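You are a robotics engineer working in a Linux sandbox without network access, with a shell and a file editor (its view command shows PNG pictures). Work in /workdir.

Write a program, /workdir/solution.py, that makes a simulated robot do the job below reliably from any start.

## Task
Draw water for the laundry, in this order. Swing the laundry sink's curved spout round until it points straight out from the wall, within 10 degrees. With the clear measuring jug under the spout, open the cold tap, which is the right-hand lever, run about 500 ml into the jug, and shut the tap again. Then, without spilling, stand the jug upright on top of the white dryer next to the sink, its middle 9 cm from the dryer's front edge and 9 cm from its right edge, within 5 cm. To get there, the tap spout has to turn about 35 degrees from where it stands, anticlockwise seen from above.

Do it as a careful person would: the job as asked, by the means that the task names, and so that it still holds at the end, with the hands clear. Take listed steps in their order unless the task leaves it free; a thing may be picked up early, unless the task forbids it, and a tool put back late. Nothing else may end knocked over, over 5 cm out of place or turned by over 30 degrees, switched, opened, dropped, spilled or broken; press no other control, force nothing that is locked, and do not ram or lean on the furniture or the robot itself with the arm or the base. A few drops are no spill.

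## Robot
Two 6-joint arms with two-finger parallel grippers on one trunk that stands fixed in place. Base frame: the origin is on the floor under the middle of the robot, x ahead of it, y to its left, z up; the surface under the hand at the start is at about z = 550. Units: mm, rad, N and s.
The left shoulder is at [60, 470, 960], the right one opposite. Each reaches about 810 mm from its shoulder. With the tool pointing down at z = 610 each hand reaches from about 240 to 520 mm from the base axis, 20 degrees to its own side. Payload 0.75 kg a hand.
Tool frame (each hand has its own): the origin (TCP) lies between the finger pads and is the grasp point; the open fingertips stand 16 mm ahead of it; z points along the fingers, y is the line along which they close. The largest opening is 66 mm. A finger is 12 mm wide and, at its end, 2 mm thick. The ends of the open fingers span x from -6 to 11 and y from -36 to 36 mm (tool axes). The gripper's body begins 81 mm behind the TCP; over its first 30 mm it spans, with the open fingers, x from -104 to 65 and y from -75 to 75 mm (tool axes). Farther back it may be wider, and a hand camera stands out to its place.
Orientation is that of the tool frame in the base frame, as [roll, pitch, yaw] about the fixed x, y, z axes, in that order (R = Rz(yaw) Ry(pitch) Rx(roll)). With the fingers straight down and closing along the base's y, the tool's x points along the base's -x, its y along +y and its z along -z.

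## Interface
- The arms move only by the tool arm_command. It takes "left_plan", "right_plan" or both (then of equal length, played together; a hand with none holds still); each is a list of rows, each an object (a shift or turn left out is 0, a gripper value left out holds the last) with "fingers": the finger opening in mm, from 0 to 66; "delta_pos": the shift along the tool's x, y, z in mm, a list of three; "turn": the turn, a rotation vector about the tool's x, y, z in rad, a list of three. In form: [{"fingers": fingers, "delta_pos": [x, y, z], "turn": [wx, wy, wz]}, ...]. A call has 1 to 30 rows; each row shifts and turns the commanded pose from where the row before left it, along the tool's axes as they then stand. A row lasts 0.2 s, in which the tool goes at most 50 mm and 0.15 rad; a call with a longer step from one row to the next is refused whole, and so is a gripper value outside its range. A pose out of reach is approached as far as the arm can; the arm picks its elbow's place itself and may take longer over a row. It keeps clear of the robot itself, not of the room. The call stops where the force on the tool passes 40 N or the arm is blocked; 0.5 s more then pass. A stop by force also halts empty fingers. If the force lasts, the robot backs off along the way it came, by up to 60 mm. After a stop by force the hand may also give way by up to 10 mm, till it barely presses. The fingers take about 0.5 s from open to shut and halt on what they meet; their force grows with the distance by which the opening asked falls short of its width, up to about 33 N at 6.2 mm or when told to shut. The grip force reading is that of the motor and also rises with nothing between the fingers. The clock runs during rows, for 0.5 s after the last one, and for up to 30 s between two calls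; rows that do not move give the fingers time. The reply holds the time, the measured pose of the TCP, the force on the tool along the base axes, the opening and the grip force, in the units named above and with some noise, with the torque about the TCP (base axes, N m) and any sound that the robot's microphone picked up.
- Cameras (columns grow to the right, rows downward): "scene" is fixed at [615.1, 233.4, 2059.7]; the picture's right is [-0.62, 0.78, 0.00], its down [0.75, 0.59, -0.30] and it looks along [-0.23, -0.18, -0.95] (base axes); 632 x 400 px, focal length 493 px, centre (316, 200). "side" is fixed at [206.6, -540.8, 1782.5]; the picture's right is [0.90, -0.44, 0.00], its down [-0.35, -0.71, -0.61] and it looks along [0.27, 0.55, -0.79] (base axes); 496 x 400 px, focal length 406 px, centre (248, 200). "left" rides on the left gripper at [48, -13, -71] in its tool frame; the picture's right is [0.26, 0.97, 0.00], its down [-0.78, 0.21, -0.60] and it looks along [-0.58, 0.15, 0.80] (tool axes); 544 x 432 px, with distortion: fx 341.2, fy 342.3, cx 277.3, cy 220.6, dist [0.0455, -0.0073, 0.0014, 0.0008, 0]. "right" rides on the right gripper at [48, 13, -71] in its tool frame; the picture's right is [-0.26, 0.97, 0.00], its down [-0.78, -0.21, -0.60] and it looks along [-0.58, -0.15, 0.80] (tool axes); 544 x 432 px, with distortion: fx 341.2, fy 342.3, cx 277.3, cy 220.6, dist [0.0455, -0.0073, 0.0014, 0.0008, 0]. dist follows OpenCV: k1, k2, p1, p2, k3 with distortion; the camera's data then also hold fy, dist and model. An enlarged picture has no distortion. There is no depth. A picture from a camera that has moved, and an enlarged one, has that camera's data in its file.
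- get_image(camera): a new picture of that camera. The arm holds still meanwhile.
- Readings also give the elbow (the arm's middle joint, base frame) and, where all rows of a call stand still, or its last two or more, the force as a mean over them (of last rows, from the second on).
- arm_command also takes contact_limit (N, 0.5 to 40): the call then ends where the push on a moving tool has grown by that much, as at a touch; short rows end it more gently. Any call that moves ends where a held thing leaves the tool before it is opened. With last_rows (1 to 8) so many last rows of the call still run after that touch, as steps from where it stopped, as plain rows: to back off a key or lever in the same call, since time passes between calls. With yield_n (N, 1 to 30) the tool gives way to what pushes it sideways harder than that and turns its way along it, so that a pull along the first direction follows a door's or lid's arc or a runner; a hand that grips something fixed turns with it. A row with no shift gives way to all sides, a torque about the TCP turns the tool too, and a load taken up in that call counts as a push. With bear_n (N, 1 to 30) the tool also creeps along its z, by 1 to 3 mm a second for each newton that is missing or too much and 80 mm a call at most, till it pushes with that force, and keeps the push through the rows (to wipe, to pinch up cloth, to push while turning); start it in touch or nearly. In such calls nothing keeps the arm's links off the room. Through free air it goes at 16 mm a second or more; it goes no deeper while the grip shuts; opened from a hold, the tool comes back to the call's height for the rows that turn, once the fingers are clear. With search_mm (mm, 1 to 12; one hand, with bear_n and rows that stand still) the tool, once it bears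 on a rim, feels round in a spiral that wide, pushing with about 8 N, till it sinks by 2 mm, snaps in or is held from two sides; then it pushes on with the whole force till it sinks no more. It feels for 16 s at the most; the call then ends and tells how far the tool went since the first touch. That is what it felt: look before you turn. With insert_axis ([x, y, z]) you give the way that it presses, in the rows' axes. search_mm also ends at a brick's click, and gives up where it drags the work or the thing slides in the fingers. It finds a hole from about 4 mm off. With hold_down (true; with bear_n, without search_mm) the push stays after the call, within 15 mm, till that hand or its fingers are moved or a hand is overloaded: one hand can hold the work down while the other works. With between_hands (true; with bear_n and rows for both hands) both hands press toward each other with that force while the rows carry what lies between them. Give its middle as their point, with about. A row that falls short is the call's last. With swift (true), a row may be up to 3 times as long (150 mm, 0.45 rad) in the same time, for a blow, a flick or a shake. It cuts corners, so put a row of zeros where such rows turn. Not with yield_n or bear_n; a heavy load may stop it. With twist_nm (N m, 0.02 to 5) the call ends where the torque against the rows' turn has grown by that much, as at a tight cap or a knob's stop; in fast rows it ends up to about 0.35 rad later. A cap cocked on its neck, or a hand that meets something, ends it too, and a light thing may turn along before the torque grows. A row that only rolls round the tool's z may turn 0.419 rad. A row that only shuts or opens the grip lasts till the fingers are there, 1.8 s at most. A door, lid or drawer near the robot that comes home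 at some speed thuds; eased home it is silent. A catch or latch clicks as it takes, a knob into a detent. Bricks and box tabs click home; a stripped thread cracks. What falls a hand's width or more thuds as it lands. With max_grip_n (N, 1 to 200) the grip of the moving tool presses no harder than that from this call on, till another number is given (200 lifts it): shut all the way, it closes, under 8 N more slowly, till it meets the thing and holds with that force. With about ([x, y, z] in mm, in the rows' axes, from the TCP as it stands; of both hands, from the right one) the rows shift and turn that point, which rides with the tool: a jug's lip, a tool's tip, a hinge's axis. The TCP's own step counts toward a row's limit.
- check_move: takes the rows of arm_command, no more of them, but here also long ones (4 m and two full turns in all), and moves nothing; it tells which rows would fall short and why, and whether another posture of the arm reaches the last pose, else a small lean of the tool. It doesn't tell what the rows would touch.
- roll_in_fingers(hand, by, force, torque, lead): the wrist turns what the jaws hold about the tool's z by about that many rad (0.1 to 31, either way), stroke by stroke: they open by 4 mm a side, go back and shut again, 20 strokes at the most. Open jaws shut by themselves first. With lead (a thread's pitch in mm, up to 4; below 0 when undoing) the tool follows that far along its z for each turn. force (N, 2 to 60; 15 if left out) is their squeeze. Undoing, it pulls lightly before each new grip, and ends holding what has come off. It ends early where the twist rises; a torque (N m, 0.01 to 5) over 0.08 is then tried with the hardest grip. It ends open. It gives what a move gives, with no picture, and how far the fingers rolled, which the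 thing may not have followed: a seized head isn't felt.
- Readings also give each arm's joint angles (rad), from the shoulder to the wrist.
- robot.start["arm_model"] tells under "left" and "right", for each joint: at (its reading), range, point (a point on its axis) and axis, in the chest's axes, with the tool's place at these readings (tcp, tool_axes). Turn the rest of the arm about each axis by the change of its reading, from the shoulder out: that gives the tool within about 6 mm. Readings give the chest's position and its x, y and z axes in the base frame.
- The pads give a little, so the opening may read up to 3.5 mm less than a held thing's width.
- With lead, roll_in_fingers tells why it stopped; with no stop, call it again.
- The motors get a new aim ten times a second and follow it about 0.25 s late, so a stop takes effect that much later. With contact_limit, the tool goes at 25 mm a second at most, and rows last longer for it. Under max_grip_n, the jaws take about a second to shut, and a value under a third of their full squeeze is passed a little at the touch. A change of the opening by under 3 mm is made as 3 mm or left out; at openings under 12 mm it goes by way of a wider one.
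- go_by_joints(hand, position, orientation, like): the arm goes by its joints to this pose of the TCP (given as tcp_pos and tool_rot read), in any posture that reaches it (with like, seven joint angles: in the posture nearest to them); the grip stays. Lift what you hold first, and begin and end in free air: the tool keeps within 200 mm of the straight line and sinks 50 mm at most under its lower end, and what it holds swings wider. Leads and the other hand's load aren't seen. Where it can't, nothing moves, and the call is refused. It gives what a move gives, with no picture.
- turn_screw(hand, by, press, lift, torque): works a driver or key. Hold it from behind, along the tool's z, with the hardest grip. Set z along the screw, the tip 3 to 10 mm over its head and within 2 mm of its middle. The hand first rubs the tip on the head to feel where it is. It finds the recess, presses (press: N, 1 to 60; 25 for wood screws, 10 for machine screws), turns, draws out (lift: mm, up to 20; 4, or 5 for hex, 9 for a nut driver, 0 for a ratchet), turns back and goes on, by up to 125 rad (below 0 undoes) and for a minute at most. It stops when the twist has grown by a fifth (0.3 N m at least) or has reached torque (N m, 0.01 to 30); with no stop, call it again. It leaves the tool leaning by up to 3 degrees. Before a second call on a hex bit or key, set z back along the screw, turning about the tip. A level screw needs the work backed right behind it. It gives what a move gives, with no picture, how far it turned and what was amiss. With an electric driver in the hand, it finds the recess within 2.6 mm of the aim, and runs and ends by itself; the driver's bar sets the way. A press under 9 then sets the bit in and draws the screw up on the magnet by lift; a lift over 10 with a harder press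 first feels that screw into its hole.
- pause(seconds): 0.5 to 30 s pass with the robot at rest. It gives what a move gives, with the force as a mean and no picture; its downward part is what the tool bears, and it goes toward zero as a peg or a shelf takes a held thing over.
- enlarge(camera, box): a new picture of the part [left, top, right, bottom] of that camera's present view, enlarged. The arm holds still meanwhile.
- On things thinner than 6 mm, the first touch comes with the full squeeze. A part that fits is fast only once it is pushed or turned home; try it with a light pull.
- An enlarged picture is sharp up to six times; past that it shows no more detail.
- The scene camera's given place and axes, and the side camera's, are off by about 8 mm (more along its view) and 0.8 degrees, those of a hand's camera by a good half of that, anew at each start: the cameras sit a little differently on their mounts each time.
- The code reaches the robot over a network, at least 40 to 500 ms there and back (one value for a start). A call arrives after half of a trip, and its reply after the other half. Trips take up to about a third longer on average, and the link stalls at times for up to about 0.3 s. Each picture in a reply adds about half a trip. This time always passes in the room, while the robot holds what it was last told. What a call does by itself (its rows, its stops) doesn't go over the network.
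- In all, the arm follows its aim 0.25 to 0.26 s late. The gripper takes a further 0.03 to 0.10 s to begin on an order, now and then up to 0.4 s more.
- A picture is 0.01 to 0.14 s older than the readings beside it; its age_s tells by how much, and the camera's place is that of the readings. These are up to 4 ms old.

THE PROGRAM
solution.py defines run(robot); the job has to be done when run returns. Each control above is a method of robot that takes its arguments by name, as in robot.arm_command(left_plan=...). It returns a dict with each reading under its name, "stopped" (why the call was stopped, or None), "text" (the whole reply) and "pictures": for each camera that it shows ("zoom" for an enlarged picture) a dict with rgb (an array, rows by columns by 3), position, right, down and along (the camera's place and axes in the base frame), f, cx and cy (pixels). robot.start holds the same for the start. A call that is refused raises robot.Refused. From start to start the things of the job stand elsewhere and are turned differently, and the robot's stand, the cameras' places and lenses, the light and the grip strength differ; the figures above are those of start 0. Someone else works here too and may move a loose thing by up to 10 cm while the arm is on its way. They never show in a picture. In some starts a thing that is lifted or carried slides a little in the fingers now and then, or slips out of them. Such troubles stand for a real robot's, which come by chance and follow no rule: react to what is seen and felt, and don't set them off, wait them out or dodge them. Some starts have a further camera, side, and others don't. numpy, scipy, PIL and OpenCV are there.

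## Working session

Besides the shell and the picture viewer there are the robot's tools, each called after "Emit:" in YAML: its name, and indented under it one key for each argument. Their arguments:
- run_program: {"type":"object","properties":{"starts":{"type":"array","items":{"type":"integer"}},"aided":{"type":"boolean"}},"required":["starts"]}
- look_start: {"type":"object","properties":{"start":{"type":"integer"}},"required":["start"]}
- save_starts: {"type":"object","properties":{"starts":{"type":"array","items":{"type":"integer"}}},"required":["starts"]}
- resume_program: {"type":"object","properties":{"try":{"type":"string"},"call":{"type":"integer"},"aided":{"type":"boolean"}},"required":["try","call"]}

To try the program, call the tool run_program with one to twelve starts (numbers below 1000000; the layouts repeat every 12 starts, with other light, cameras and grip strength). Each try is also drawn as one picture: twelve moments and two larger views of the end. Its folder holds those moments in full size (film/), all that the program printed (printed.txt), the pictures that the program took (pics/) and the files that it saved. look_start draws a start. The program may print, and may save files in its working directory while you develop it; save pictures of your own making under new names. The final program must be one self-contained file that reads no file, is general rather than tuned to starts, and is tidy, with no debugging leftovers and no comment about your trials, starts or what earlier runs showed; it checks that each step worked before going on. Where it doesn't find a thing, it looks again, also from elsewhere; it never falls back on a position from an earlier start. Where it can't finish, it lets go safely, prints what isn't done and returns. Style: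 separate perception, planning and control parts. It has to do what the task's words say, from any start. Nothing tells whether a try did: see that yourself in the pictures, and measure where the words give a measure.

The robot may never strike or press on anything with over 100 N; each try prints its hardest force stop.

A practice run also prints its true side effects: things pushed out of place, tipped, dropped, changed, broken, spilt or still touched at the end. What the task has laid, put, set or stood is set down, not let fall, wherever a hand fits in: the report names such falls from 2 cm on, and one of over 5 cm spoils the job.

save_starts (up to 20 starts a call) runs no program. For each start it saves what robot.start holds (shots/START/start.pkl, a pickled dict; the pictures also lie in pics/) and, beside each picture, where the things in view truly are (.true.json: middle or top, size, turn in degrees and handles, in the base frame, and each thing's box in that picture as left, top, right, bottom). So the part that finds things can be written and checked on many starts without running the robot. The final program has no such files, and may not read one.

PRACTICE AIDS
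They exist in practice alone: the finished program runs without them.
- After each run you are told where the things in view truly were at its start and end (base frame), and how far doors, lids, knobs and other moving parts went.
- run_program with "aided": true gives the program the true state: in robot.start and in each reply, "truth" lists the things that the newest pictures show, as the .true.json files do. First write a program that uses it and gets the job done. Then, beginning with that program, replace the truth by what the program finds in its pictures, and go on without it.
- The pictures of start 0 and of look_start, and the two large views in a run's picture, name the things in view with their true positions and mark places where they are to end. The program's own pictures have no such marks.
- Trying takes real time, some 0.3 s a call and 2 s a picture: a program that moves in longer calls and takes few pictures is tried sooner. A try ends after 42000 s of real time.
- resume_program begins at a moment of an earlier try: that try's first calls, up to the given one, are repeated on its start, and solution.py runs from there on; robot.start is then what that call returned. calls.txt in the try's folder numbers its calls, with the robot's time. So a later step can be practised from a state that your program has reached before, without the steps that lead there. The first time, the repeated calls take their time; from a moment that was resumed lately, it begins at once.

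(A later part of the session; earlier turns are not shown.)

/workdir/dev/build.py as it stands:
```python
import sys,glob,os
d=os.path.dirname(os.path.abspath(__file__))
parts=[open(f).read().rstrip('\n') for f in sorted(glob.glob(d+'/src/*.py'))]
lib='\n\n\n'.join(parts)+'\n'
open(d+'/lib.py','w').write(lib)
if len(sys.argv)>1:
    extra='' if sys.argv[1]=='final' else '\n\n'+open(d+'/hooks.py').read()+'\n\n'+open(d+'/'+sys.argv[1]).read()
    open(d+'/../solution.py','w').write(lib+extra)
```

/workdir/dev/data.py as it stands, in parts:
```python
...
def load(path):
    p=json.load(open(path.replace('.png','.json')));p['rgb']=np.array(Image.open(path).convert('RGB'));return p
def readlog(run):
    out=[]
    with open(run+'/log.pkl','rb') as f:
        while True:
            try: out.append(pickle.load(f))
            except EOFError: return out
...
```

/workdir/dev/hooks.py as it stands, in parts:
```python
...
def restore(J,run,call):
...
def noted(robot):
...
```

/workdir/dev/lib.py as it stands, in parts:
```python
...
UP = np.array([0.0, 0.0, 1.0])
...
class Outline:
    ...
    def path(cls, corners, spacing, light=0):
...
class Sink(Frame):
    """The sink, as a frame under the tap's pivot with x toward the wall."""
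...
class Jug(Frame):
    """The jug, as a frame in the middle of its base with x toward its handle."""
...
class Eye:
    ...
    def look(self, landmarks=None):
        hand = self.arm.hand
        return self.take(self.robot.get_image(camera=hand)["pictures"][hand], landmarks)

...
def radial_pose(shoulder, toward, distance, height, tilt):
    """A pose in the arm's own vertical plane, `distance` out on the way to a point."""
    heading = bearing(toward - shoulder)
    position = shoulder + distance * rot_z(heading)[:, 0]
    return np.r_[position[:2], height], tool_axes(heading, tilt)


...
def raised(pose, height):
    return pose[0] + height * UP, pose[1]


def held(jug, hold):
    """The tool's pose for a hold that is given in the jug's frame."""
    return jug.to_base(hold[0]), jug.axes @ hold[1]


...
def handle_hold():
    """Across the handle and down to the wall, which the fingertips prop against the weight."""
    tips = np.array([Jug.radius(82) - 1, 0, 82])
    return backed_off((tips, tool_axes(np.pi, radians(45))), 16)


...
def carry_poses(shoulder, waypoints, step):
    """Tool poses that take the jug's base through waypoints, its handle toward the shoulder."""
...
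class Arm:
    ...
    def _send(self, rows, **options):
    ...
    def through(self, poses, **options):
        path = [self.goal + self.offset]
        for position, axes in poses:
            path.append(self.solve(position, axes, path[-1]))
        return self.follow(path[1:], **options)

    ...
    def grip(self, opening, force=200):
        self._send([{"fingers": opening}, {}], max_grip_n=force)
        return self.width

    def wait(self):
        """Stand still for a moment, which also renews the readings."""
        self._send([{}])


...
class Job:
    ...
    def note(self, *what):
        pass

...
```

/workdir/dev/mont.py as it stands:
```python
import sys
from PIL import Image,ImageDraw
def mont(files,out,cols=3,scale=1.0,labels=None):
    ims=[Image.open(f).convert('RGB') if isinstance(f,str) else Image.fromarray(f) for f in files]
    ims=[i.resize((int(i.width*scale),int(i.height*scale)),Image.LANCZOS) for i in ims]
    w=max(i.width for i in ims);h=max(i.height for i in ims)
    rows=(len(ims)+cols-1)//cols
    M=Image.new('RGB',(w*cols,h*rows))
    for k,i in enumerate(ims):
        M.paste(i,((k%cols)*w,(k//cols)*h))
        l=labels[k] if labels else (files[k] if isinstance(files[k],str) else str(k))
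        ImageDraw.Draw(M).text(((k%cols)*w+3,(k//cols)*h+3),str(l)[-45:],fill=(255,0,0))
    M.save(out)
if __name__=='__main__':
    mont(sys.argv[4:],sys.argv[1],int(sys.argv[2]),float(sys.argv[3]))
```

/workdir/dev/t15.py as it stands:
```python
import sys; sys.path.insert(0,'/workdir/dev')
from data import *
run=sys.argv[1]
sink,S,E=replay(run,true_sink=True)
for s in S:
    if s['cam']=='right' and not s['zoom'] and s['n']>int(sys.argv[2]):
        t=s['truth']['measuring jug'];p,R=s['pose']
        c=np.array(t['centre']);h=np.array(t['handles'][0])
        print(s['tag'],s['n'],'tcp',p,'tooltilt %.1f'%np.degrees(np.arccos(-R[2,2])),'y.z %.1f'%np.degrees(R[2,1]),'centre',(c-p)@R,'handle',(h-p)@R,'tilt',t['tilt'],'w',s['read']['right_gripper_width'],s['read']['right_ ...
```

```bash
cd /workdir; for s in 8 1 10; do echo == $s; sed -n '/handle/,$p' runs/014_start$s/notes.txt | cut -c1-170; done
```

```text
== 8
116.2 #121 handle tilt 0 rel -39.7 h=[12.2  1.3  8.9] foot 550.0 tool 44.6 | e=[-0.5  1.   0.6] F=[-10.  -4.  10.] w=14.0 q=[20, 57, 105, 1, -27, 2]
118.6 #123 lifted tilt 1 rel -39.6 h=[13.2  1.8  9.4] foot 574.0 tool 46.1 | e=[2.6 0.5 1.7] F=[ 10.   4. -26.] w=14.0 q=[20, 53, 108, 1, -27, 2]
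120.0 #124 carried tilt 1 rel -39.7 h=[11.9  1.   9.5] foot 611.0 tool 46.0 | e=[2.7 1.6 1.9] F=[ 12.   5. -22.] w=14.0 q=[20, 45, 116, -2, -28, 3]
121.4 #125 carried tilt 1 rel -39.3 h=[12.5  1.2  9.6] foot 646.0 tool 46.4 | e=[3.6 1.8 4. ] F=[ 12.   4. -23.] w=14.0 q=[20, 37, 126, -2, -29, 3]
122.8 #126 carried tilt 1 rel -39.8 h=[13.3  2.4  9.2] foot 680.0 tool 46.6 | e=[4.2 1.3 5. ] F=[  9.   4. -23.] w=14.0 q=[19, 28, 135, -2, -29, 3]
124.3 #127 carried tilt 2 rel -39.4 h=[14.2  2.2  8.8] foot 715.0 tool 47.0 | e=[4.6 2.  7.1] F=[  9.   4. -24.] w=14.0 q=[19, 17, 143, -2, -27, 3]
125.7 #128 carried tilt 2 rel -39.1 h=[13.8  3.   8.9] foot 760.0 tool 47.3 | e=[4.9 0.3 8.3] F=[  0.  -2. -22.] w=14.0 q=[19, 6, 144, -1, -18, 2]
127.1 #129 carried tilt 2 rel -39.2 h=[13.2  2.9  9.6] foot 808.0 tool 47.3 | e=[4.1 1.  9.1] F=[  2.  -0. -21.] w=14.0 q=[19, -4, 142, -4, -5, 5]
128.5 #130 carried tilt 2 rel -39.2 h=[13.2  4.6 10. ] foot 856.0 tool 47.3 | e=[ 3.3  0.3 10.1] F=[  3.   1. -21.] w=14.0 q=[19, -12, 138, -1, 7, 3]
129.9 #131 carried tilt 2 rel -39.1 h=[13.   4.8 10. ] foot 903.0 tool 47.3 | e=[ 3.3 -0.8  9.7] F=[  6.   0. -20.] w=14.0 q=[19, -18, 133, -2, 17, 3]
131.3 #132 carried tilt 2 rel -39.9 h=[13.5  4.3 10.4] foot 926.0 tool 47.3 | e=[3.1 0.3 9.5] F=[ -8.  -3. -14.] w=14.0 q=[20, -20, 130, -1, 23, 2]
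132.8 #133 carried tilt 2 rel -39.7 h=[13.1  1.9 10.4] foot 931.0 tool 47.4 | e=[ 1.6  0.8 12.6] F=[-12.  -8. -12.] w=14.0 q=[26, -19, 129, -1, 23, 3]
134.2 #134 carried tilt 2 rel -39.6 h=[12.6 -1.4 11.1] foot 933.0 tool 47.6 | e=[ 1.2  0.7 13. ] F=[-12.  -9. -11.] w=14.0 q=[31, -17, 127, -1, 23, 2]
135.7 #135 carried tilt 2 rel -38.7 h=[13.8 -3.5 11.2] foot 935.0 tool 47.8 | e=[ 2.   0.5 14.2] F=[-10. -10. -12.] w=14.0 q=[37, -15, 124, -1, 23, 2]
137.1 #136 carried tilt 2 rel -39.6 h=[13.5 -5.9 11.1] foot 936.0 tool 47.6 | e=[ 1.4  0.1 13.2] F=[-11. -10. -11.] w=14.0 q=[42, -11, 120, -1, 24, 2]
138.5 #137 carried tilt 2 rel -39.3 h=[13.8 -8.2 11.7] foot 938.0 tool 47.8 | e=[ 1.3  0.6 14. ] F=[-10. -11. -12.] w=14.0 q=[47, -7, 116, -1, 24, 2]
139.9 #138 carried tilt 2 rel -39.4 h=[ 14.2 -10.1  11.5] foot 941.0 tool 47.7 | e=[ 1.1  0.4 15.5] F=[ -9. -13. -11.] w=14.0 q=[51, -3, 110, -1, 25, 2]
141.4 #139 carried tilt 2 rel -39.3 h=[ 15.1 -12.9  11.9] foot 942.0 tool 47.8 | e=[ 0.2  1.  15.7] F=[ -9. -15. -12.] w=14.0 q=[55, 2, 104, -2, 26, 3]
142.8 #140 carried tilt 2 rel -38.7 h=[ 14.5 -14.   11. ] foot 944.0 tool 47.7 | e=[ 0.6  0.9 15. ] F=[ -8. -17. -12.] w=14.0 q=[58, 8, 96, -1, 28, 3]
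144.2 #141 carried tilt 2 rel -39.4 h=[ 15.4 -15.6  11.2] foot 946.0 tool 47.7 | e=[-0.1  0.8 15.9] F=[ -9. -18. -11.] w=14.0 q=[62, 14, 88, -2, 31, 3]
145.6 #142 carried tilt 2 rel -38.7 h=[ 17.  -17.2  11.4] foot 948.0 tool 47.7 | e=[ 0.6  0.7 17.4] F=[ -9. -22. -12.] w=14.0 q=[65, 20, 77, -2, 35, 3]
147.0 #143 carried tilt 2 rel -38.9 h=[ 17.3 -19.3  11.1] foot 950.0 tool 47.6 | e=[-1.   1.  17.8] F=[-11. -26. -14.] w=14.0 q=[67, 28, 64, -2, 40, 3]
148.3 #144 carried tilt 1 rel -39.0 h=[ 18.  -19.8  11.2] foot 950.0 tool 47.5 | e=[-0.2  1.  17.6] F=[-10. -26. -13.] w=14.0 q=[68, 33, 56, -2, 44, 3]
== 1
146.4 #152 handle tilt 0 rel -39.7 h=[ 39.9  10.8 -19.6] foot 550.0 tool 44.7 | e=[-0.5 -0.4 -0.1] F=[-9. -2.  8.] w=14.0 q=[25, 58, 101, 12, -23, -6]
148.8 #154 lifted tilt 1 rel -39.2 h=[ 40.6  10.7 -19.8] foot 574.0 tool 45.9 | e=[1.8 0.6 1.1] F=[ 11.   5. -26.] w=14.0 q=[25, 54, 103, 12, -22, -6]
150.2 #155 carried tilt 1 rel -39.6 h=[ 38.2  10.4 -18.6] foot 609.0 tool 46.1 | e=[2.2 3.  0.9] F=[ 13.   6. -24.] w=14.0 q=[24, 47, 113, 3, -24, -1]
151.7 #156 carried tilt 1 rel -39.4 h=[ 38.1  11.  -19.2] foot 642.0 tool 46.4 | e=[2.6 1.6 2.4] F=[ 12.   5. -23.] w=14.0 q=[23, 38, 123, 2, -26, 0]
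153.1 #157 carried tilt 2 rel -39.7 h=[ 39.3  10.3 -19. ] foot 673.0 tool 46.8 | e=[4.8 2.4 3.4] F=[ 12.   5. -23.] w=14.0 q=[23, 30, 132, 2, -27, 0]
154.5 #158 carried tilt 1 rel -39.9 h=[ 38.5   9.1 -18.7] foot 706.0 tool 46.5 | e=[5.6 2.9 4.6] F=[ 10.   3. -25.] w=14.0 q=[24, 20, 140, 3, -25, -1]
155.9 #159 carried tilt 2 rel -39.7 h=[ 38.9   8.6 -19. ] foot 746.0 tool 46.8 | e=[5.5 4.7 6.2] F=[  0.   1. -23.] w=14.0 q=[24, 9, 144, 2, -19, 0]
157.3 #160 carried tilt 2 rel -39.9 h=[ 38.2   8.1 -18.9] foot 793.0 tool 47.2 | e=[4.7 2.9 5.4] F=[ -0.   2. -23.] w=14.0 q=[23, -1, 143, 1, -8, 1]
158.8 #161 carried tilt 2 rel -39.4 h=[ 38.6  10.1 -19.4] foot 842.0 tool 47.1 | e=[2.2 2.1 7.8] F=[  3.   1. -22.] w=14.0 q=[23, -10, 140, 2, 5, 0]
160.4 #162 carried tilt 2 rel -39.5 h=[ 38.1   9.4 -18.4] foot 890.0 tool 46.9 | e=[0.9 2.6 8.5] F=[  2.   3. -21.] w=14.0 q=[23, -17, 135, 4, 16, -2]
161.8 #163 carried tilt 2 rel -40.1 h=[ 38.7   8.8 -18.6] foot 927.0 tool 47.0 | e=[1.1 3.3 9.3] F=[  5.   0. -19.] w=14.0 q=[24, -20, 130, 2, 24, 0]
163.3 #164 carried tilt 2 rel -39.2 h=[ 37.5  10.4 -18.9] foot 932.0 tool 47.3 | e=[ 0.2  3.5 13.1] F=[-12.  -7. -14.] w=14.0 q=[28, -19, 128, 3, 25, -1]
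164.7 #165 carried tilt 2 rel -39.3 h=[ 36.8  12.6 -18.2] foot 931.0 tool 47.1 | e=[-2.2  2.7 10.1] F=[-12. -10.  -9.] w=14.0 q=[34, -16, 126, 2, 25, 0]
166.1 #166 carried tilt 2 rel -39.9 h=[ 36.5  13.6 -17.7] foot 934.0 tool 47.3 | e=[-2.2  4.4 11.6] F=[-11. -11. -13.] w=14.0 q=[39, -13, 122, 2, 25, 1]
167.5 #167 carried tilt 2 rel -39.9 h=[ 36.6  14.9 -17.5] foot 935.0 tool 47.3 | e=[-2.6  4.  11.1] F=[-10. -12. -10.] w=14.0 q=[44, -8, 118, 2, 25, 0]
168.9 #168 carried tilt 2 rel -39.1 h=[ 36.   15.5 -17. ] foot 940.0 tool 47.4 | e=[-4.   3.8 14.3] F=[-10. -14. -13.] w=14.0 q=[49, -4, 112, 3, 26, -1]
170.5 #169 carried tilt 2 rel -39.9 h=[ 36.2  16.8 -15.3] foot 941.0 tool 47.3 | e=[-3.9  5.8 13.8] F=[ -9. -14. -11.] w=14.0 q=[53, 1, 105, 2, 28, 0]
171.9 #170 carried tilt 2 rel -39.0 h=[ 35.4  18.6 -15.6] foot 944.0 tool 47.5 | e=[-2.5  4.4 15.3] F=[-11. -16. -13.] w=14.0 q=[56, 7, 98, 3, 30, -1]
173.3 #171 carried tilt 3 rel -39.5 h=[ 35.2  18.3 -14.8] foot 945.0 tool 47.7 | e=[-4.8  4.  15.1] F=[-11. -18. -12.] w=14.0 q=[59, 13, 90, 3, 32, -1]
174.8 #172 carried tilt 2 rel -39.8 h=[ 34.8  19.4 -14.1] foot 948.0 tool 47.4 | e=[-5.6  3.6 16.4] F=[-12. -21. -14.] w=14.0 q=[62, 19, 79, 3, 36, -1]
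176.2 #173 carried tilt 2 rel -39.7 h=[ 34.8  21.3 -12.9] foot 951.0 tool 47.4 | e=[-4.3  3.  18.4] F=[-11. -25. -14.] w=14.0 q=[65, 27, 66, 3, 41, -1]
177.6 #174 carried tilt 2 rel -39.7 h=[ 34.9  20.7 -13.1] foot 953.0 tool 47.5 | e=[-5.4  3.1 18.6] F=[-14. -32. -17.] w=14.0 q=[67, 37, 49, 3, 48, -1]
179.0 #175 carried tilt 1 rel -40.1 h=[ 34.4  23.2 -12.3] foot 931.0 tool 44.9 | e=[0. 0. 0.] F=[ 9. 20.  0.] w=14.0 q=[68, 47, 33, 3, 56, -1]
== 10
122.1 #130 handle tilt 0 rel -39.0 h=[28.   2.2 -3.5] foot 550.0 tool 45.4 | e=[2.6 0.5 3.2] F=[-7. -2. 10.] w=14.1 q=[12, 57, 108, -20, -31, 6]
124.5 #132 lifted tilt 2 rel -36.5 h=[28.   1.5 -3.2] foot 569.0 tool 46.5 | e=[2.7 4.  3.8] F=[ 11.   3. -25.] w=14.3 q=[12, 53, 110, -21, -30, 8]
126.1 #133 carried tilt 17 rel -20.9 h=[53.3  3.  11. ] foot 543.0 tool 47.3 | e=[7.5 2.6 8. ] F=[ 12.   3. -21.] w=20.4 q=[17, 44, 119, -1, -31, -1]
127.5 #134 carried tilt 17 rel -20.0 h=[53.2  2.9 10.8] foot 576.0 tool 47.3 | e=[6.5 2.8 7.5] F=[ 11.   1. -22.] w=20.4 q=[17, 35, 129, -1, -32, -1]
128.9 #135 carried tilt 17 rel -20.9 h=[52.4  3.7 10.9] foot 614.0 tool 47.3 | e=[6.1 2.5 8.8] F=[ 10.   4. -24.] w=20.4 q=[17, 25, 137, -1, -30, -1]
130.3 #136 carried tilt 17 rel -20.7 h=[51.8  2.7 10.5] foot 650.0 tool 47.5 | e=[6.6 2.3 8.9] F=[ 10.   5. -23.] w=20.4 q=[17, 15, 144, -2, -27, 0]
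131.8 #137 carried tilt 17 rel -21.0 h=[53.   3.4 10.4] foot 699.0 tool 47.9 | e=[ 6.   2.4 11. ] F=[ -1.   0. -21.] w=20.4 q=[17, 3, 144, -2, -16, -1]
133.2 #138 carried tilt 16 rel -20.2 h=[52.   3.7  9.7] foot 749.0 tool 48.0 | e=[ 5.   1.  12.1] F=[  2.  -2. -21.] w=20.4 q=[16, -6, 142, -4, -4, 1]
134.6 #139 carried tilt 17 rel -20.8 h=[51.7 -0.5  9.8] foot 797.0 tool 48.0 | e=[ 3.5  3.9 12.3] F=[  1.   1. -20.] w=20.4 q=[17, -14, 138, 1, 8, -4]
136.0 #140 carried tilt 17 rel -20.4 h=[50.7  2.7  8.6] foot 846.0 tool 47.9 | e=[ 2.8  3.6 13. ] F=[  3.  -1. -20.] w=20.4 q=[17, -19, 132, 0, 19, -2]
137.4 #141 carried tilt 16 rel -20.4 h=[51.5  2.2  8.5] foot 859.0 tool 48.0 | e=[ 2.1  3.6 13.2] F=[  4.   0. -18.] w=20.4 q=[18, -20, 130, -2, 21, 0]
138.8 #142 carried tilt 17 rel -20.3 h=[50.8  1.5  8.7] foot 861.0 tool 48.0 | e=[ 1.9  3.1 14. ] F=[-13.  -4. -12.] w=20.4 q=[24, -20, 129, -2, 22, -1]
140.2 #143 carried tilt 17 rel -20.2 h=[50.3  0.3  9.2] foot 863.0 tool 47.9 | e=[ 1.5  3.1 14.1] F=[-12.  -8. -14.] w=20.4 q=[30, -19, 128, -1, 22, -2]
141.7 #144 carried tilt 17 rel -20.2 h=[49.8  1.   9.6] foot 864.0 tool 47.9 | e=[ 0.4  2.7 13.2] F=[-12.  -9. -10.] w=20.4 q=[36, -17, 126, -1, 22, -1]
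143.2 #145 carried tilt 17 rel -20.4 h=[49.8  0.2  9.2] foot 867.0 tool 47.8 | e=[-0.3  3.  14. ] F=[-10. -10. -10.] w=20.4 q=[41, -14, 122, -1, 23, -1]
144.6 #146 carried tilt 17 rel -20.5 h=[49.1 -0.7  9.2] foot 869.0 tool 47.7 | e=[-0.8  1.9 13.6] F=[-11. -12. -11.] w=20.4 q=[46, -10, 119, -1, 23, -1]
146.0 #147 carried tilt 17 rel -20.3 h=[49.4 -2.   8.7] foot 873.0 tool 47.9 | e=[-2.2  3.6 15.8] F=[ -9. -12. -10.] w=20.4 q=[51, -6, 113, -1, 24, -1]
147.5 #148 carried tilt 17 rel -20.0 h=[48.6 -2.1  8.6] foot 876.0 tool 48.2 | e=[-1.1  2.5 16.5] F=[ -8. -15. -12.] w=20.4 q=[55, -1, 108, -2, 25, -1]
148.9 #149 carried tilt 17 rel -20.1 h=[49.1 -3.4  8.8] foot 879.0 tool 48.1 | e=[-1.4  4.3 18.2] F=[-10. -16. -13.] w=20.4 q=[59, 5, 100, -2, 27, -1]
150.3 #150 carried tilt 17 rel -19.9 h=[48.2 -3.7  8.8] foot 880.0 tool 48.1 | e=[-1.5  3.  16.6] F=[ -8. -17. -13.] w=20.4 q=[63, 10, 93, -2, 29, -1]
151.7 #151 carried tilt 17 rel -19.8 h=[48.8 -4.7  8. ] foot 884.0 tool 48.3 | e=[-2.6  3.8 18.8] F=[ -9. -21. -13.] w=20.4 q=[66, 17, 83, -2, 32, -1]
153.1 #152 carried tilt 18 rel -19.4 h=[48.2 -5.3  7.6] foot 884.0 tool 47.9 | e=[-2.9  3.3 18.6] F=[-10. -23. -14.] w=20.4 q=[68, 22, 74, -1, 35, -1]
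```

```bash
cd /workdir; for s in 8 1 10; do python3 dev/t15.py runs/014_start$s 110 | tail -2; done; for s in 8 1 10; do echo == $s; sed -n '/set_jug/,/fill_jug/p' runs/014_start$s/notes.txt | cut -c1-120; done; ls runs/014_start10/film; python3 - <<'E'
import sys; sys.path.insert(0,'/workdir/dev')
from data import *
import glob
f=[sorted(glob.glob(f'runs/{r}/pics/*right.png'))[k] for k in (-2,-1) for r in('014_start8','014_start1','014_start10')]
mont(f,'dev/m.png',3,0.9)
E
```

```text
before grip 120 tcp [ 547.4 -299.1  646.8] tooltilt 45.1 y.z 0.2 centre [-16.6  -2.3  51.8] handle [ 34.9  -5.  -11.3] tilt 0 w 65.9 0.0
handle 122 tcp [ 546.8 -299.3  645.2] tooltilt 44.7 y.z 0.2 centre [-19.9  -3.1  52.3] handle [31.4 -2.7 -9.7] tilt 0 w 14.0 31.3
before grip 151 tcp [ 541.9 -248.5  646. ] tooltilt 44.8 y.z -0.4 centre [-17.5   1.1  51.1] handle [ 34.2   1.9 -11.4] tilt 0 w 66.0 0.0
handle 153 tcp [ 541.7 -248.5  644.1] tooltilt 44.7 y.z -0.4 centre [-20.4   0.1  51.2] handle [ 31.6   0.2 -11.5] tilt 0 w 14.0 29.8
before grip 129 tcp [ 553.1 -345.1  648.5] tooltilt 45.8 y.z -0.2 centre [-13.7   2.6  52.1] handle [ 36.8   2.9 -11.3] tilt 0 w 65.9 0.0
handle 131 tcp [ 553.1 -344.   647.3] tooltilt 45.4 y.z -0.3 centre [-18.    0.5  54.4] handle [32.9  0.9 -8.7] tilt 0 w 14.1 32.3
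== 8
 27.0 #17 set_jug_under_spout | e=[ 1.1  0.6 -3.6] F=[-13.  -4. -12.] w=65.5 q=[23, 0, 78, -1, 108, 2]
 28.9 #19 left 0.72
 31.0 #21 left 0.60
 31.0 #25 jug [-164.8    0.7] yaw -180 0.41 true [-168.5    0. ] yaw -180 tilt 0
 31.0 #29 jug [-164.8    0.5] yaw -180 0.54 true [-168.5    0. ] yaw -180 tilt 0
 37.0 #30 pinch [ 33.   47.2 132.5] [-0.  -0.1 -1. ] 4
 39.5 #33 jug [-165.2    1.4] yaw 179 0.57 true [-168.5    0. ] yaw -180 tilt 0
 46.3 #37 shifted | e=[-4.3 -1.5 -8.2] F=[-15.  -2.  -0.] w=2.3 q=[14, 60, 64, 3, 55, -151]
 47.7 #38 down | e=[-0.9 -2.  -2.1] F=[-19.  -5.   7.] w=2.3 q=[14, 62, 63, 3, 53, -151]
 53.7 #45 jug [-187.    -9.8] yaw -159 0.45 true [-190.3  -11.4] yaw -160 tilt 0
 53.7 #49 jug [-187.  -10.] yaw -159 0.51 true [-190.3  -11.4] yaw -160 tilt 0
 53.7 #49 fill_jug | e=[-0.6 -1.2 -6.9] F=[13.  6. -7.] w=65.9 q=[23, 17, 109, -1, 55, 2]
== 1
 24.5 #15 set_jug_under_spout | e=[ 1.   0.5 -3.5] F=[-15.  -7. -12.] w=65.9 q=[27, 0, 78, 2, 109, 0]
 26.4 #17 left 0.70
 28.6 #19 left 0.59
 28.6 #23 jug [-213.9   -9.5] yaw 0 0.46 true [-214.5  -10.2] yaw 1 tilt 0
 28.6 #27 jug [-213.9   -9.7] yaw 1 0.57 true [-214.5  -10.2] yaw 1 tilt 0
 34.3 #28 pinch [  5.  -57.4 132.5] [-0.   0.1 -1. ] 18
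 36.3 #31 jug [-213.9   -9.3] yaw 1 0.50 true [-214.5  -10.2] yaw 1 tilt 0
 45.7 #35 shifted | e=[-0.2  2.8  0.8] F=[-22. -13.   5.] w=3.4 q=[29, 62, 58, -2, 59, 143]
 47.1 #36 down | e=[-1.5  2.2 -0.8] F=[-20. -11.   8.] w=3.5 q=[29, 65, 57, -2, 58, 143]
 53.4 #43 jug [-192.2    0. ] yaw -106 0.49 true [-195.1   -1.1] yaw -107 tilt 0
 53.4 #47 jug [-192.6    0.2] yaw -106 0.59 true [-195.1   -1.1] yaw -107 tilt 0
 53.4 #47 pinch [ 33.  -47.2 132.5] [-0.2 -0.  -1. ] 9
 59.0 #50 jug [-211.8   -9.8] yaw 118 0.09 true [-181.5   81. ] yaw -105 tilt 0
 63.0 #56 jug [-177.2   89.8] yaw -104 0.49 true [-179.7   88.1] yaw -104 tilt 0
 63.0 #60 jug [-177.4   89.7] yaw -104 0.59 true [-179.7   88.1] yaw -104 tilt 0
 63.0 #60 pinch [  5.  -57.4 132.5] [-0.3  0.  -0.9] 9
 68.7 #63 jug [-177.8   90.4] yaw -104 0.43 true [-179.7   88.1] yaw -104 tilt 0
 76.3 #67 shifted | e=[-1.8 -1.4 -4.3] F=[-17. -10.   3.] w=3.1 q=[30, 59, 67, -6, 36, 7]
 77.8 #68 down | e=[ 0.4 -0.8 -0.6] F=[-18. -10.   9.] w=3.2 q=[30, 62, 66, -6, 34, 8]
 82.6 #75 jug [-193.7   -5.5] yaw -160 0.47 true [-197.3   -6.4] yaw -160 tilt 0
 82.6 #79 jug [-193.5   -5.4] yaw -160 0.55 true [-197.3   -6.4] yaw -160 tilt 0
 82.6 #79 fill_jug | e=[-1.2 -0.8 -6.7] F=[13.  8. -6.] w=66.0 q=[27, 17, 109, 2, 56, 0]
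== 10
 25.6 #15 set_jug_under_spout | e=[ 0.7  0.6 -4. ] F=[-14.  -4. -11.] w=65.9 q=[19, 0, 78, -3, 107, 0]
 27.5 #17 left 0.73
 29.4 #19 left 0.65
 29.4 #23 jug [-203.   -17.6] yaw -89 0.51 true [-204.   -19.5] yaw -90 tilt 0
 29.4 #27 jug [-202.8  -18.1] yaw -89 0.62 true [-204.   -19.5] yaw -90 tilt 0
 35.4 #28 pinch [ 19.7 -54.1 132.5] [-0.   0.1 -1. ] 12
 37.4 #31 jug [-205.2  -33. ] yaw -51 0.13 true [-149.   -12.5] yaw -90 tilt 0
 41.3 #37 jug [-147.2  -11.4] yaw -90 0.59 true [-149.   -12.5] yaw -90 tilt 0
 41.3 #41 jug [-147.   -11.7] yaw -89 0.72 true [-149.   -12.5] yaw -90 tilt 0
 41.3 #41 pinch [ 19.7 -54.1 132.5] [-0.   0.1 -1. ] 12
 46.9 #44 jug [-147.5  -11.1] yaw -89 0.73 true [-149.   -12.5] yaw -90 tilt 0
 54.9 #48 shifted | e=[ 0.7 -1.3  1.5] F=[-20. -10.   5.] w=2.7 q=[23, 60, 62, -8, 56, 169]
 56.3 #49 down | e=[-1.3 -1.3 -1.5] F=[-20.  -9.   7.] w=2.7 q=[23, 63, 61, -8, 55, 169]
 62.1 #56 jug [-185.5    2.7] yaw -156 0.58 true [-189.6    1.3] yaw -157 tilt 0
 62.1 #60 jug [-185.9    2.2] yaw -156 0.67 true [-189.6    1.3] yaw -157 tilt 0
 62.1 #60 fill_jug | e=[-1.9 -0.1 -5.6] F=[14.  6. -4.] w=65.9 q=[19, 17, 109, -2, 54, 0]
00_0s.png
01_13s.png
02_26s.png
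03_43s.png
04_55s.png
05_70s.png
06_81s.png
07_91s.png
08_102s.png
09_124s.png
10_139s.png
11_153s.png
```

View /workdir/dev/m.png

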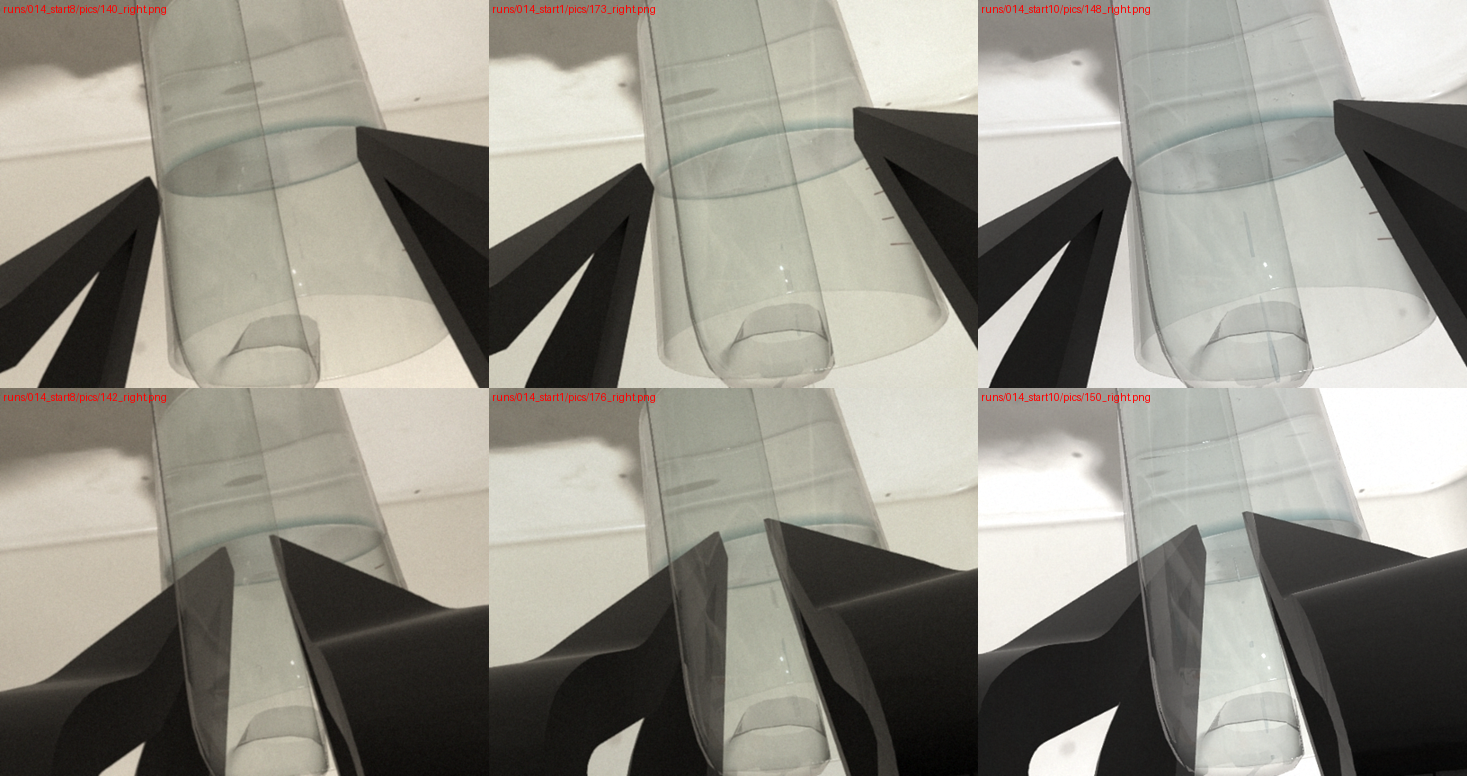

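```bash
cd /workdir; python3 - <<'E'
import sys; sys.path.insert(0,'/workdir/dev')
from data import *
L=readlog('runs/014_start10')
for n,tag,name,k,r in L:
    if n in (130,132,133,134): print(n,[l for l in r['text'].split('\n') if not l.startswith(('left','chest'))],[t for t in r.get('truth',[]) if t['name']=='measuring jug'],'\n')
E
cat > dev/x_hold2.py <<'E'
def run(robot):
    r,J=noted(robot); restore(J,'014_start10',130)
    arm=J.arm
    t=_pickle.load(open('/workdir/dev/jug.pkl','rb')); jug=Jug(*t)
    J.eye.look()
    arm.weight = J.JUG_WEIGHT + J.volume * 0.00981
    arm.weight_at = (np.array([0, 0, 45]) - handle_hold()[0]) @ handle_hold()[1]
    for k in range(2):
        arm.through([raised(held(jug, handle_hold()), 3 * i+12*k) for i in range(1, 5)]); J.note('lifted')
    low = jug.origin + 35 * UP
    inner = radial_pose(arm.shoulder, jug.origin, 445, 0, 0)[0]
    high = Sink.RIM + 60
    P=carry_poses(arm.shoulder,[low, inner + 720 * UP, inner + high * UP],12)+carry_poses(arm.shoulder,[inner + high * UP, np.r_[J.spot[:2], high+20]],12)
    for i in range(0,len(P),4):
        arm.through(P[i:i+4]); J.note('carried')
        if r.truth['measuring jug']['tilt']>24: break
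E
python3 - <<'E'
import pickle,sys; sys.path.insert(0,'/workdir/dev')
from lib import *
f=open('runs/014_start10/states.pkl','rb')
while True:
    n,s=pickle.load(f)
    if n==132: break
j=pickle.loads(s)['job']['jug']; pickle.dump((j[2][0],j[2][1],j[3],j[2][2]),open('dev/jug.pkl','wb'))
E
python3 dev/build.py x_hold2.py
```

```text
130 ['clock: 122.1', 'right_tcp_pos: [544.6, -330.8, 646.5]', 'right_tool_rot: [-3.122, 0.798, -2.66]', 'right_wrist_force: [-7.3, -1.8, 10.0]', 'right_mean force: [-9.47, -2.97, 10.08]', 'right_ft_torque: [-0.12, 0.36, 0.0]', 'right_gripper_width: 14.1', 'right_finger_force: 32.3', 'right_joint angles: [0.211, 0.99, 0.0, 1.878, -0.344, -0.536, 0.108]', 'right_elbow: [337.0, -410.9, 1075.0]', "right joints allow a turn about the tool's z of: [2.967, -3.142]", 'stops so far: 1, the hardest at 40 N'] [{'name': 'measuring jug', 'centre': [600.0, -323.0, 622.0], 'size': [173.0, 120.0, 145.0], 'yaw': -157.0, 'tilt': 0, 'foot_top_z': [550.0, 695.0], 'handles': [[526.0, -355.0, 630.0]]}] 

132 ['clock: 124.5', 'right_tcp_pos: [545.6, -327.4, 671.6]', 'right_tool_rot: [-3.126, 0.82, -2.653]', 'right_wrist_force: [11.2, 3.3, -24.7]', 'right_ft_torque: [-0.2, 0.45, -0.04]', 'right_gripper_width: 14.3', 'right_finger_force: 31.8', 'right_joint angles: [0.213, 0.92, 0.0, 1.922, -0.372, -0.532, 0.133]', 'right_elbow: [328.9, -412.1, 1094.1]', "right joints allow a turn about the tool's z of: [2.793, -3.142]", 'stops so far: 1, the hardest at 40 N'] [{'name': 'measuring jug', 'centre': [601.0, -319.0, 644.0], 'size': [173.0, 120.0, 145.0], 'yaw': -156.0, 'tilt': 2, 'foot_top_z': [569.0, 720.0], 'handles': [[527.0, -352.0, 654.0]]}] 

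133 ['clock: 126.1', 'right_tcp_pos: [525.6, -326.6, 713.9]', 'right_tool_rot: [-3.11, 0.836, -2.789]', 'right_wrist_force: [12.1, 3.4, -20.8]', 'right_ft_torque: [-0.2, 0.61, 0.04]', 'right_gripper_width: 20.4', 'right_finger_force: 31.9', 'right_joint angles: [0.293, 0.768, 0.0, 2.079, -0.026, -0.541, -0.019]', 'right_elbow: [301.0, -398.1, 1135.0]', "right joints allow a turn about the tool's z of: [2.967, -2.967]", 'stops so far: 1, the hardest at 40 N'] [{'name': 'measuring jug', 'centre': [570.0, -328.0, 637.0], 'size': [173.0, 120.0, 145.0], 'yaw': -164.0, 'tilt': 17, 'foot_top_z': [543.0, 732.0], 'handles': [[498.0, -349.0, 667.0]]}] 

134 ['clock: 127.5', 'right_tcp_pos: [493.1, -336.2, 747.8]', 'right_tool_rot: [-3.11, 0.834, -2.789]', 'right_wrist_force: [11.0, 1.1, -22.2]', 'right_ft_torque: [-0.2, 0.68, 0.05]', 'right_gripper_width: 20.4', 'right_finger_force: 32.8', 'right_joint angles: [0.295, 0.616, 0.0, 2.243, -0.023, -0.552, -0.021]', 'right_elbow: [273.1, -405.9, 1169.9]', "right joints allow a turn about the tool's z of: [2.967, -2.967]", 'stops so far: 1, the hardest at 40 N'] [{'name': 'measuring jug', 'centre': [537.0, -337.0, 671.0], 'size': [173.0, 120.0, 145.0], 'yaw': -164.0, 'tilt': 17, 'foot_top_z': [576.0, 766.0], 'handles': [[466.0, -358.0, 702.0]]}] 
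```

Emit:
resume_program:
  try: "014_start10"
  call: 130
  aided: true

```text
start 10: the program ran to its end; ended at 128 s after 5 calls; force stops 1, the hardest at 40 N; side effects: measuring jug is still touched; picture: runs/015_start10/film.png
truly, at the start (base frame, mm): tap spout middle [733.0, -275.0, 1130.0], turned to -35.0 degrees (shut 0.0, open 60.0); measuring jug middle [593.0, -353.0, 622.0], turned -90.0 degrees; tumble dryer top top [535.0, 360.0, 850.0], turned -90.0 degrees; hand towel middle [552.0, 498.0, 861.0], its own corners [[401.0, 600.0, 853.0], [399.0, 593.0, 859.0], [396.0, 585.0, 864.0], [415.0, 599.0, 870.0]], 26% lying open; tumble dryer water tank middle [318.0, 548.0, 768.0], slid to 0.0 (shut 0.0, open 200.0); tumble dryer program dial middle [236.0, 365.0, 776.0], turned to 0.0 degrees (shut 0.0, open 315.0)
truly, at the end (base frame, mm): tap spout middle [719.0, -322.0, 1130.0], turned to 1.2 degrees (shut 0.0, open 60.0); measuring jug middle [526.0, -341.0, 671.0], turned -165.0 degrees; tumble dryer top top [535.0, 360.0, 850.0], turned -90.0 degrees; cold tap middle [795.0, -384.0, 931.0], turned to 6.1 degrees (shut 0.0, open 85.0); hot tap middle [797.0, -256.0, 931.0], turned to 0.0 degrees (shut 0.0, open 85.0); hand towel middle [552.0, 498.0, 861.0], its own corners [[401.0, 600.0, 853.0], [399.0, 593.0, 859.0], [396.0, 585.0, 864.0], [415.0, 599.0, 870.0]], 26% lying open; tumble dryer water tank middle [318.0, 548.0, 768.0], slid to 0.0 (shut 0.0, open 200.0); tumble dryer program dial middle [236.0, 365.0, 776.0], turned to 0.0 degrees (shut 0.0, open 315.0); plug middle [794.0, -74.0, 873.0], turned -90.0 degrees
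truly, parts that move: tap spout turns from 0 (shut) to 60 (open) degrees: -35 at the start, -36.1 to 1.2 on the way, 1.2 at the end; tumble dryer water tank slides from 0 (shut) to 200 (open) mm: 0 at the start, 0 to 0 on the way, 0 at the end; tumble dryer program dial turns from 0 (shut) to 315 (open) degrees: 0 at the start, 0 to 0 on the way, 0 at the end; hot tap turns from 0 (shut) to 85 (open) degrees: 0 at the start, 0 to 0 on the way, 0 at the end; cold tap turns from 0 (shut) to 85 (open) degrees: 0 at the start, 0 to 41.1 on the way, 6.1 at the end
```

```bash
cd /workdir; cut -c1-135 runs/015*/notes.txt
```

```text
123.7 #132 lifted tilt 1 rel -38.6 h=[28.4  1.9 -3.5] foot 553.0 tool 45.0 | e=[-2.1  0.8 -2.7] F=[  8.   1. -25.] w=14.1 q=[12, 55, 10
125.1 #133 lifted tilt 2 rel -37.0 h=[28.2  1.7 -3. ] foot 569.0 tool 46.6 | e=[3.8 2.7 4.1] F=[ 11.   2. -26.] w=14.3 q=[12, 53, 110, 
126.7 #134 carried tilt 21 rel -15.5 h=[52.8  3.4  3.4] foot 541.0 tool 47.9 | e=[ 9.3  2.5 11.7] F=[ 11.   2. -20.] w=20.0 q=[17, 44, 
128.2 #135 carried tilt 25 rel -12.0 h=[51.5  4.4 -0.6] foot 568.0 tool 47.4 | e=[6.9 1.9 8.6] F=[ 11.   2. -22.] w=19.9 q=[17, 35, 129
```

```bash
cd /workdir; cat > dev/x_hold2.py <<'E'
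def run(robot):
    r,J=noted(robot); restore(J,'014_start10',130)
    arm=J.arm
    t=_pickle.load(open('/workdir/dev/jug.pkl','rb')); jug=Jug(*t)
    J.eye.look()
    arm.weight = J.JUG_WEIGHT + J.volume * 0.00981
    arm.weight_at = (np.array([0, 0, 45]) - handle_hold()[0]) @ handle_hold()[1]
    for k in range(2):
        arm.through([raised(held(jug, handle_hold()), 3 * i+12*k) for i in range(1, 5)]); J.note('lifted')
    for k in range(2):
        arm.wait(); J.note('lifted','wait')
    for f in (28,25,22,19,16,13,10,7):
        arm.grip(0,f); arm._send([{}]*5); J.note('lifted',f,arm.reply['right_finger_force'])
        if r.truth['measuring jug']['tilt']>8: break
E
python3 dev/build.py x_hold2.py
```

```text
(no output)
```

Emit:
resume_program:
  try: "014_start10"
  call: 130
  aided: true

```text
start 10: the program ran to its end; ended at 145 s after 19 calls; force stops 0; side effects: measuring jug is still touched; picture: runs/016_start10/film.png
truly, at the start (base frame, mm): tap spout middle [733.0, -275.0, 1130.0], turned to -35.0 degrees (shut 0.0, open 60.0); measuring jug middle [593.0, -353.0, 622.0], turned -90.0 degrees; tumble dryer top top [535.0, 360.0, 850.0], turned -90.0 degrees; hand towel middle [552.0, 498.0, 861.0], its own corners [[401.0, 600.0, 853.0], [399.0, 593.0, 859.0], [396.0, 585.0, 864.0], [415.0, 599.0, 870.0]], 26% lying open; tumble dryer water tank middle [318.0, 548.0, 768.0], slid to 0.0 (shut 0.0, open 200.0); tumble dryer program dial middle [236.0, 365.0, 776.0], turned to 0.0 degrees (shut 0.0, open 315.0)
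truly, at the end (base frame, mm): tap spout middle [719.0, -322.0, 1130.0], turned to 1.2 degrees (shut 0.0, open 60.0); measuring jug middle [597.0, -321.0, 635.0], turned -156.0 degrees; tumble dryer top top [535.0, 360.0, 850.0], turned -90.0 degrees; cold tap middle [795.0, -384.0, 931.0], turned to 6.1 degrees (shut 0.0, open 85.0); hot tap middle [797.0, -256.0, 931.0], turned to 0.0 degrees (shut 0.0, open 85.0); hand towel middle [552.0, 498.0, 861.0], its own corners [[401.0, 600.0, 853.0], [399.0, 593.0, 859.0], [396.0, 585.0, 864.0], [415.0, 599.0, 870.0]], 26% lying open; tumble dryer water tank middle [318.0, 548.0, 768.0], slid to 0.0 (shut 0.0, open 200.0); tumble dryer program dial middle [236.0, 365.0, 776.0], turned to 0.0 degrees (shut 0.0, open 315.0); plug middle [794.0, -74.0, 873.0], turned -90.0 degrees
truly, parts that move: tap spout turns from 0 (shut) to 60 (open) degrees: -35 at the start, -35 to 1.2 on the way, 1.2 at the end; tumble dryer water tank slides from 0 (shut) to 200 (open) mm: 0 at the start, 0 to 0 on the way, 0 at the end; tumble dryer program dial turns from 0 (shut) to 315 (open) degrees: 0 at the start, 0 to 0 on the way, 0 at the end; cold tap turns from 0 (shut) to 85 (open) degrees: 6.1 at the start, 6.1 to 6.1 on the way, 6.1 at the end; hot tap turns from 0 (shut) to 85 (open) degrees: 0 at the start, 0 to 0 on the way, 0 at the end
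```

```bash
cd /workdir; cut -c1-145 runs/016*/notes.txt
```

```text
123.7 #132 lifted tilt 1 rel -38.6 h=[28.4  1.9 -3.5] foot 553.0 tool 45.0 | e=[-2.1  0.8 -2.7] F=[  8.   1. -25.] w=14.1 q=[12, 55, 109, -21, -3
125.1 #133 lifted tilt 1 rel -38.6 h=[27.5  2.1 -2.6] foot 574.0 tool 46.4 | e=[3.3 3.1 3.8] F=[ 12.   2. -25.] w=14.1 q=[12, 53, 110, -21, -30, 
125.9 #134 lifted wait tilt 1 rel -39.3 h=[27.6  2.3 -3. ] foot 574.0 tool 46.4 | e=[2.7 3.1 3.6] F=[ 11.   1. -24.] w=14.1 q=[12, 53, 110, -21, 
126.7 #135 lifted wait tilt 1 rel -39.3 h=[27.6  2.4 -3. ] foot 574.0 tool 46.4 | e=[2.8 3.  3.6] F=[ 10.   1. -24.] w=14.1 q=[12, 53, 110, -21, 
129.4 #137 lifted 28 30.90 tilt 1 rel -38.4 h=[28.7  2.6 -3.1] foot 575.0 tool 46.6 | e=[3.5 3.1 5.4] F=[  8.   1. -22.] w=14.1 q=[12, 52, 110, -
132.0 #139 lifted 25 32.10 tilt 1 rel -39.1 h=[28.7  2.6 -3.1] foot 575.0 tool 46.6 | e=[3.5 3.1 5.4] F=[  7.   1. -21.] w=14.1 q=[12, 52, 110, -
134.6 #141 lifted 22 19.60 tilt 0 rel -38.6 h=[27.3  1.5 -3.4] foot 576.0 tool 46.4 | e=[2.4 3.8 5.2] F=[  2.   0. -20.] w=14.3 q=[12, 52, 110, -
137.2 #143 lifted 19 20.30 tilt 1 rel -39.2 h=[27.8  1.3 -2.5] foot 577.0 tool 46.5 | e=[3.  3.9 6.2] F=[  2.   2. -20.] w=14.3 q=[12, 52, 110, -
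139.8 #145 lifted 16 16.70 tilt 1 rel -38.4 h=[28.1  0.7 -2.9] foot 577.0 tool 46.6 | e=[3.2 4.6 7.1] F=[  1.   1. -17.] w=14.4 q=[12, 52, 110, -
142.4 #147 lifted 13 13.20 tilt 1 rel -38.3 h=[27.7  1.4 -3. ] foot 578.0 tool 46.7 | e=[3.3 4.  7.7] F=[  8.   1. -18.] w=14.6 q=[12, 52, 110, -
145.1 #149 lifted 10 12.00 tilt 13 rel -25.0 h=[27.8  2.3 -4.9] foot 544.0 tool 46.9 | e=[3.9 3.7 8.6] F=[  2.   1. -15.] w=15.1 q=[12, 52, 110, 
```

```bash
cd /workdir; cat > dev/x_hold2.py <<'E'
def run(robot):
    r,J=noted(robot); restore(J,'014_start10',130)
    arm=J.arm
    t=_pickle.load(open('/workdir/dev/jug.pkl','rb')); jug=Jug(*t)
    J.eye.look()
    arm.weight = J.JUG_WEIGHT + J.volume * 0.00981
    arm.weight_at = (np.array([0, 0, 45]) - handle_hold()[0]) @ handle_hold()[1]
    for k in range(10):
        arm.through([raised(held(jug, handle_hold()), 4 * i+12*k) for i in range(1, 4)]); J.note('lifted')
    for k in range(4):
        arm.wait(); J.note('lifted','wait')
    J.eye.look()
E
python3 dev/build.py x_hold2.py
```

```text
(no output)
```

Emit:
resume_program:
  try: "014_start10"
  call: 130
  aided: true

```text
start 10: the program ran to its end; ended at 138 s after 16 calls; force stops 0; side effects: measuring jug is still touched; picture: runs/017_start10/film.png
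truly, at the start (base frame, mm): tap spout middle [733.0, -275.0, 1130.0], turned to -35.0 degrees (shut 0.0, open 60.0); measuring jug middle [593.0, -353.0, 622.0], turned -90.0 degrees; tumble dryer top top [535.0, 360.0, 850.0], turned -90.0 degrees; hand towel middle [552.0, 498.0, 861.0], its own corners [[401.0, 600.0, 853.0], [399.0, 593.0, 859.0], [396.0, 585.0, 864.0], [415.0, 599.0, 870.0]], 26% lying open; tumble dryer water tank middle [318.0, 548.0, 768.0], slid to 0.0 (shut 0.0, open 200.0); tumble dryer program dial middle [236.0, 365.0, 776.0], turned to 0.0 degrees (shut 0.0, open 315.0)
truly, at the end (base frame, mm): tap spout middle [719.0, -322.0, 1130.0], turned to 1.2 degrees (shut 0.0, open 60.0); measuring jug middle [601.0, -318.0, 746.0], turned -156.0 degrees; tumble dryer top top [535.0, 360.0, 850.0], turned -90.0 degrees; cold tap middle [795.0, -384.0, 931.0], turned to 6.1 degrees (shut 0.0, open 85.0); hot tap middle [797.0, -256.0, 931.0], turned to 0.0 degrees (shut 0.0, open 85.0); plug middle [794.0, -74.0, 873.0], turned -90.0 degrees; hand towel middle [552.0, 498.0, 861.0], its own corners [[401.0, 600.0, 853.0], [399.0, 593.0, 859.0], [396.0, 585.0, 864.0], [415.0, 599.0, 870.0]], 26% lying open; tumble dryer water tank middle [318.0, 548.0, 768.0], slid to 0.0 (shut 0.0, open 200.0); tumble dryer program dial middle [236.0, 365.0, 776.0], turned to 0.0 degrees (shut 0.0, open 315.0)
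truly, parts that move: tap spout turns from 0 (shut) to 60 (open) degrees: -35 at the start, -35 to 1.2 on the way, 1.2 at the end; tumble dryer water tank slides from 0 (shut) to 200 (open) mm: 0 at the start, 0 to 0 on the way, 0 at the end; tumble dryer program dial turns from 0 (shut) to 315 (open) degrees: 0 at the start, 0 to 0 on the way, 0 at the end; cold tap turns from 0 (shut) to 85 (open) degrees: 6.1 at the start, 6.1 to 6.1 on the way, 6.1 at the end; hot tap turns from 0 (shut) to 85 (open) degrees: 0 at the start, 0 to 0 on the way, 0 at the end
```

```bash
cd /workdir; cut -c1-125 runs/017*/notes.txt
```

```text
123.5 #132 lifted tilt 1 rel -39.1 h=[27.8  1.9 -3.4] foot 549.0 tool 44.5 | e=[-5.5 -0.3 -6.2] F=[ 10.   0. -26.] w=14.1 q=[
124.8 #133 lifted tilt 0 rel -38.7 h=[27.9  2.5 -2.7] foot 574.0 tool 46.3 | e=[2.8 2.9 4. ] F=[ 12.   2. -23.] w=14.1 q=[12,
126.0 #134 lifted tilt 1 rel -39.2 h=[28.5  1.4 -3.2] foot 586.0 tool 46.6 | e=[4.  4.1 4.1] F=[ 10.   2. -25.] w=14.1 q=[12,
127.2 #135 lifted tilt 1 rel -38.4 h=[27.3  1.2 -2.9] foot 600.0 tool 46.6 | e=[4.  3.9 5.5] F=[ 11.   2. -25.] w=14.1 q=[12,
128.4 #136 lifted tilt 1 rel -39.1 h=[28.2  2.3 -2.7] foot 612.0 tool 46.6 | e=[3.8 4.1 6.3] F=[ 11.   3. -25.] w=14.1 q=[12,
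129.7 #137 lifted tilt 1 rel -39.1 h=[27.6  1.7 -2.2] foot 624.0 tool 46.6 | e=[3.9 4.3 6.3] F=[ 12.   2. -24.] w=14.1 q=[12,
130.9 #138 lifted tilt 1 rel -39.1 h=[26.8  2.  -2.9] foot 637.0 tool 46.6 | e=[3.  4.1 6.1] F=[ 12.   2. -24.] w=14.1 q=[12,
132.1 #139 lifted tilt 1 rel -39.1 h=[27.8  0.8 -3.1] foot 648.0 tool 46.7 | e=[4.2 5.5 5.8] F=[ 13.   2. -24.] w=14.1 q=[12,
133.3 #140 lifted tilt 1 rel -39.1 h=[27.9  0.8 -2.8] foot 660.0 tool 46.7 | e=[3.1 5.4 6. ] F=[ 13.   3. -24.] w=14.1 q=[12,
134.5 #141 lifted tilt 1 rel -38.9 h=[27.7  0.5 -2.7] foot 672.0 tool 46.8 | e=[2.8 5.5 6. ] F=[ 13.   2. -23.] w=14.1 q=[12,
135.3 #142 lifted wait tilt 1 rel -39.1 h=[28.   1.  -3.3] foot 672.0 tool 46.6 | e=[2.6 5.3 5.7] F=[ 11.   1. -21.] w=14.1 q
136.2 #143 lifted wait tilt 1 rel -39.1 h=[28.   0.9 -2.7] foot 673.0 tool 46.6 | e=[2.2 5.2 6.2] F=[ 10.   1. -22.] w=14.1 q
137.0 #144 lifted wait tilt 1 rel -38.4 h=[27.3  0.9 -3.4] foot 673.0 tool 46.6 | e=[2.2 5.2 6.2] F=[ 10.   2. -21.] w=14.1 q
137.8 #145 lifted wait tilt 1 rel -38.4 h=[27.3  0.9 -3.4] foot 673.0 tool 46.6 | e=[2.2 5.2 6.2] F=[  9.   1. -21.] w=14.1 q
```

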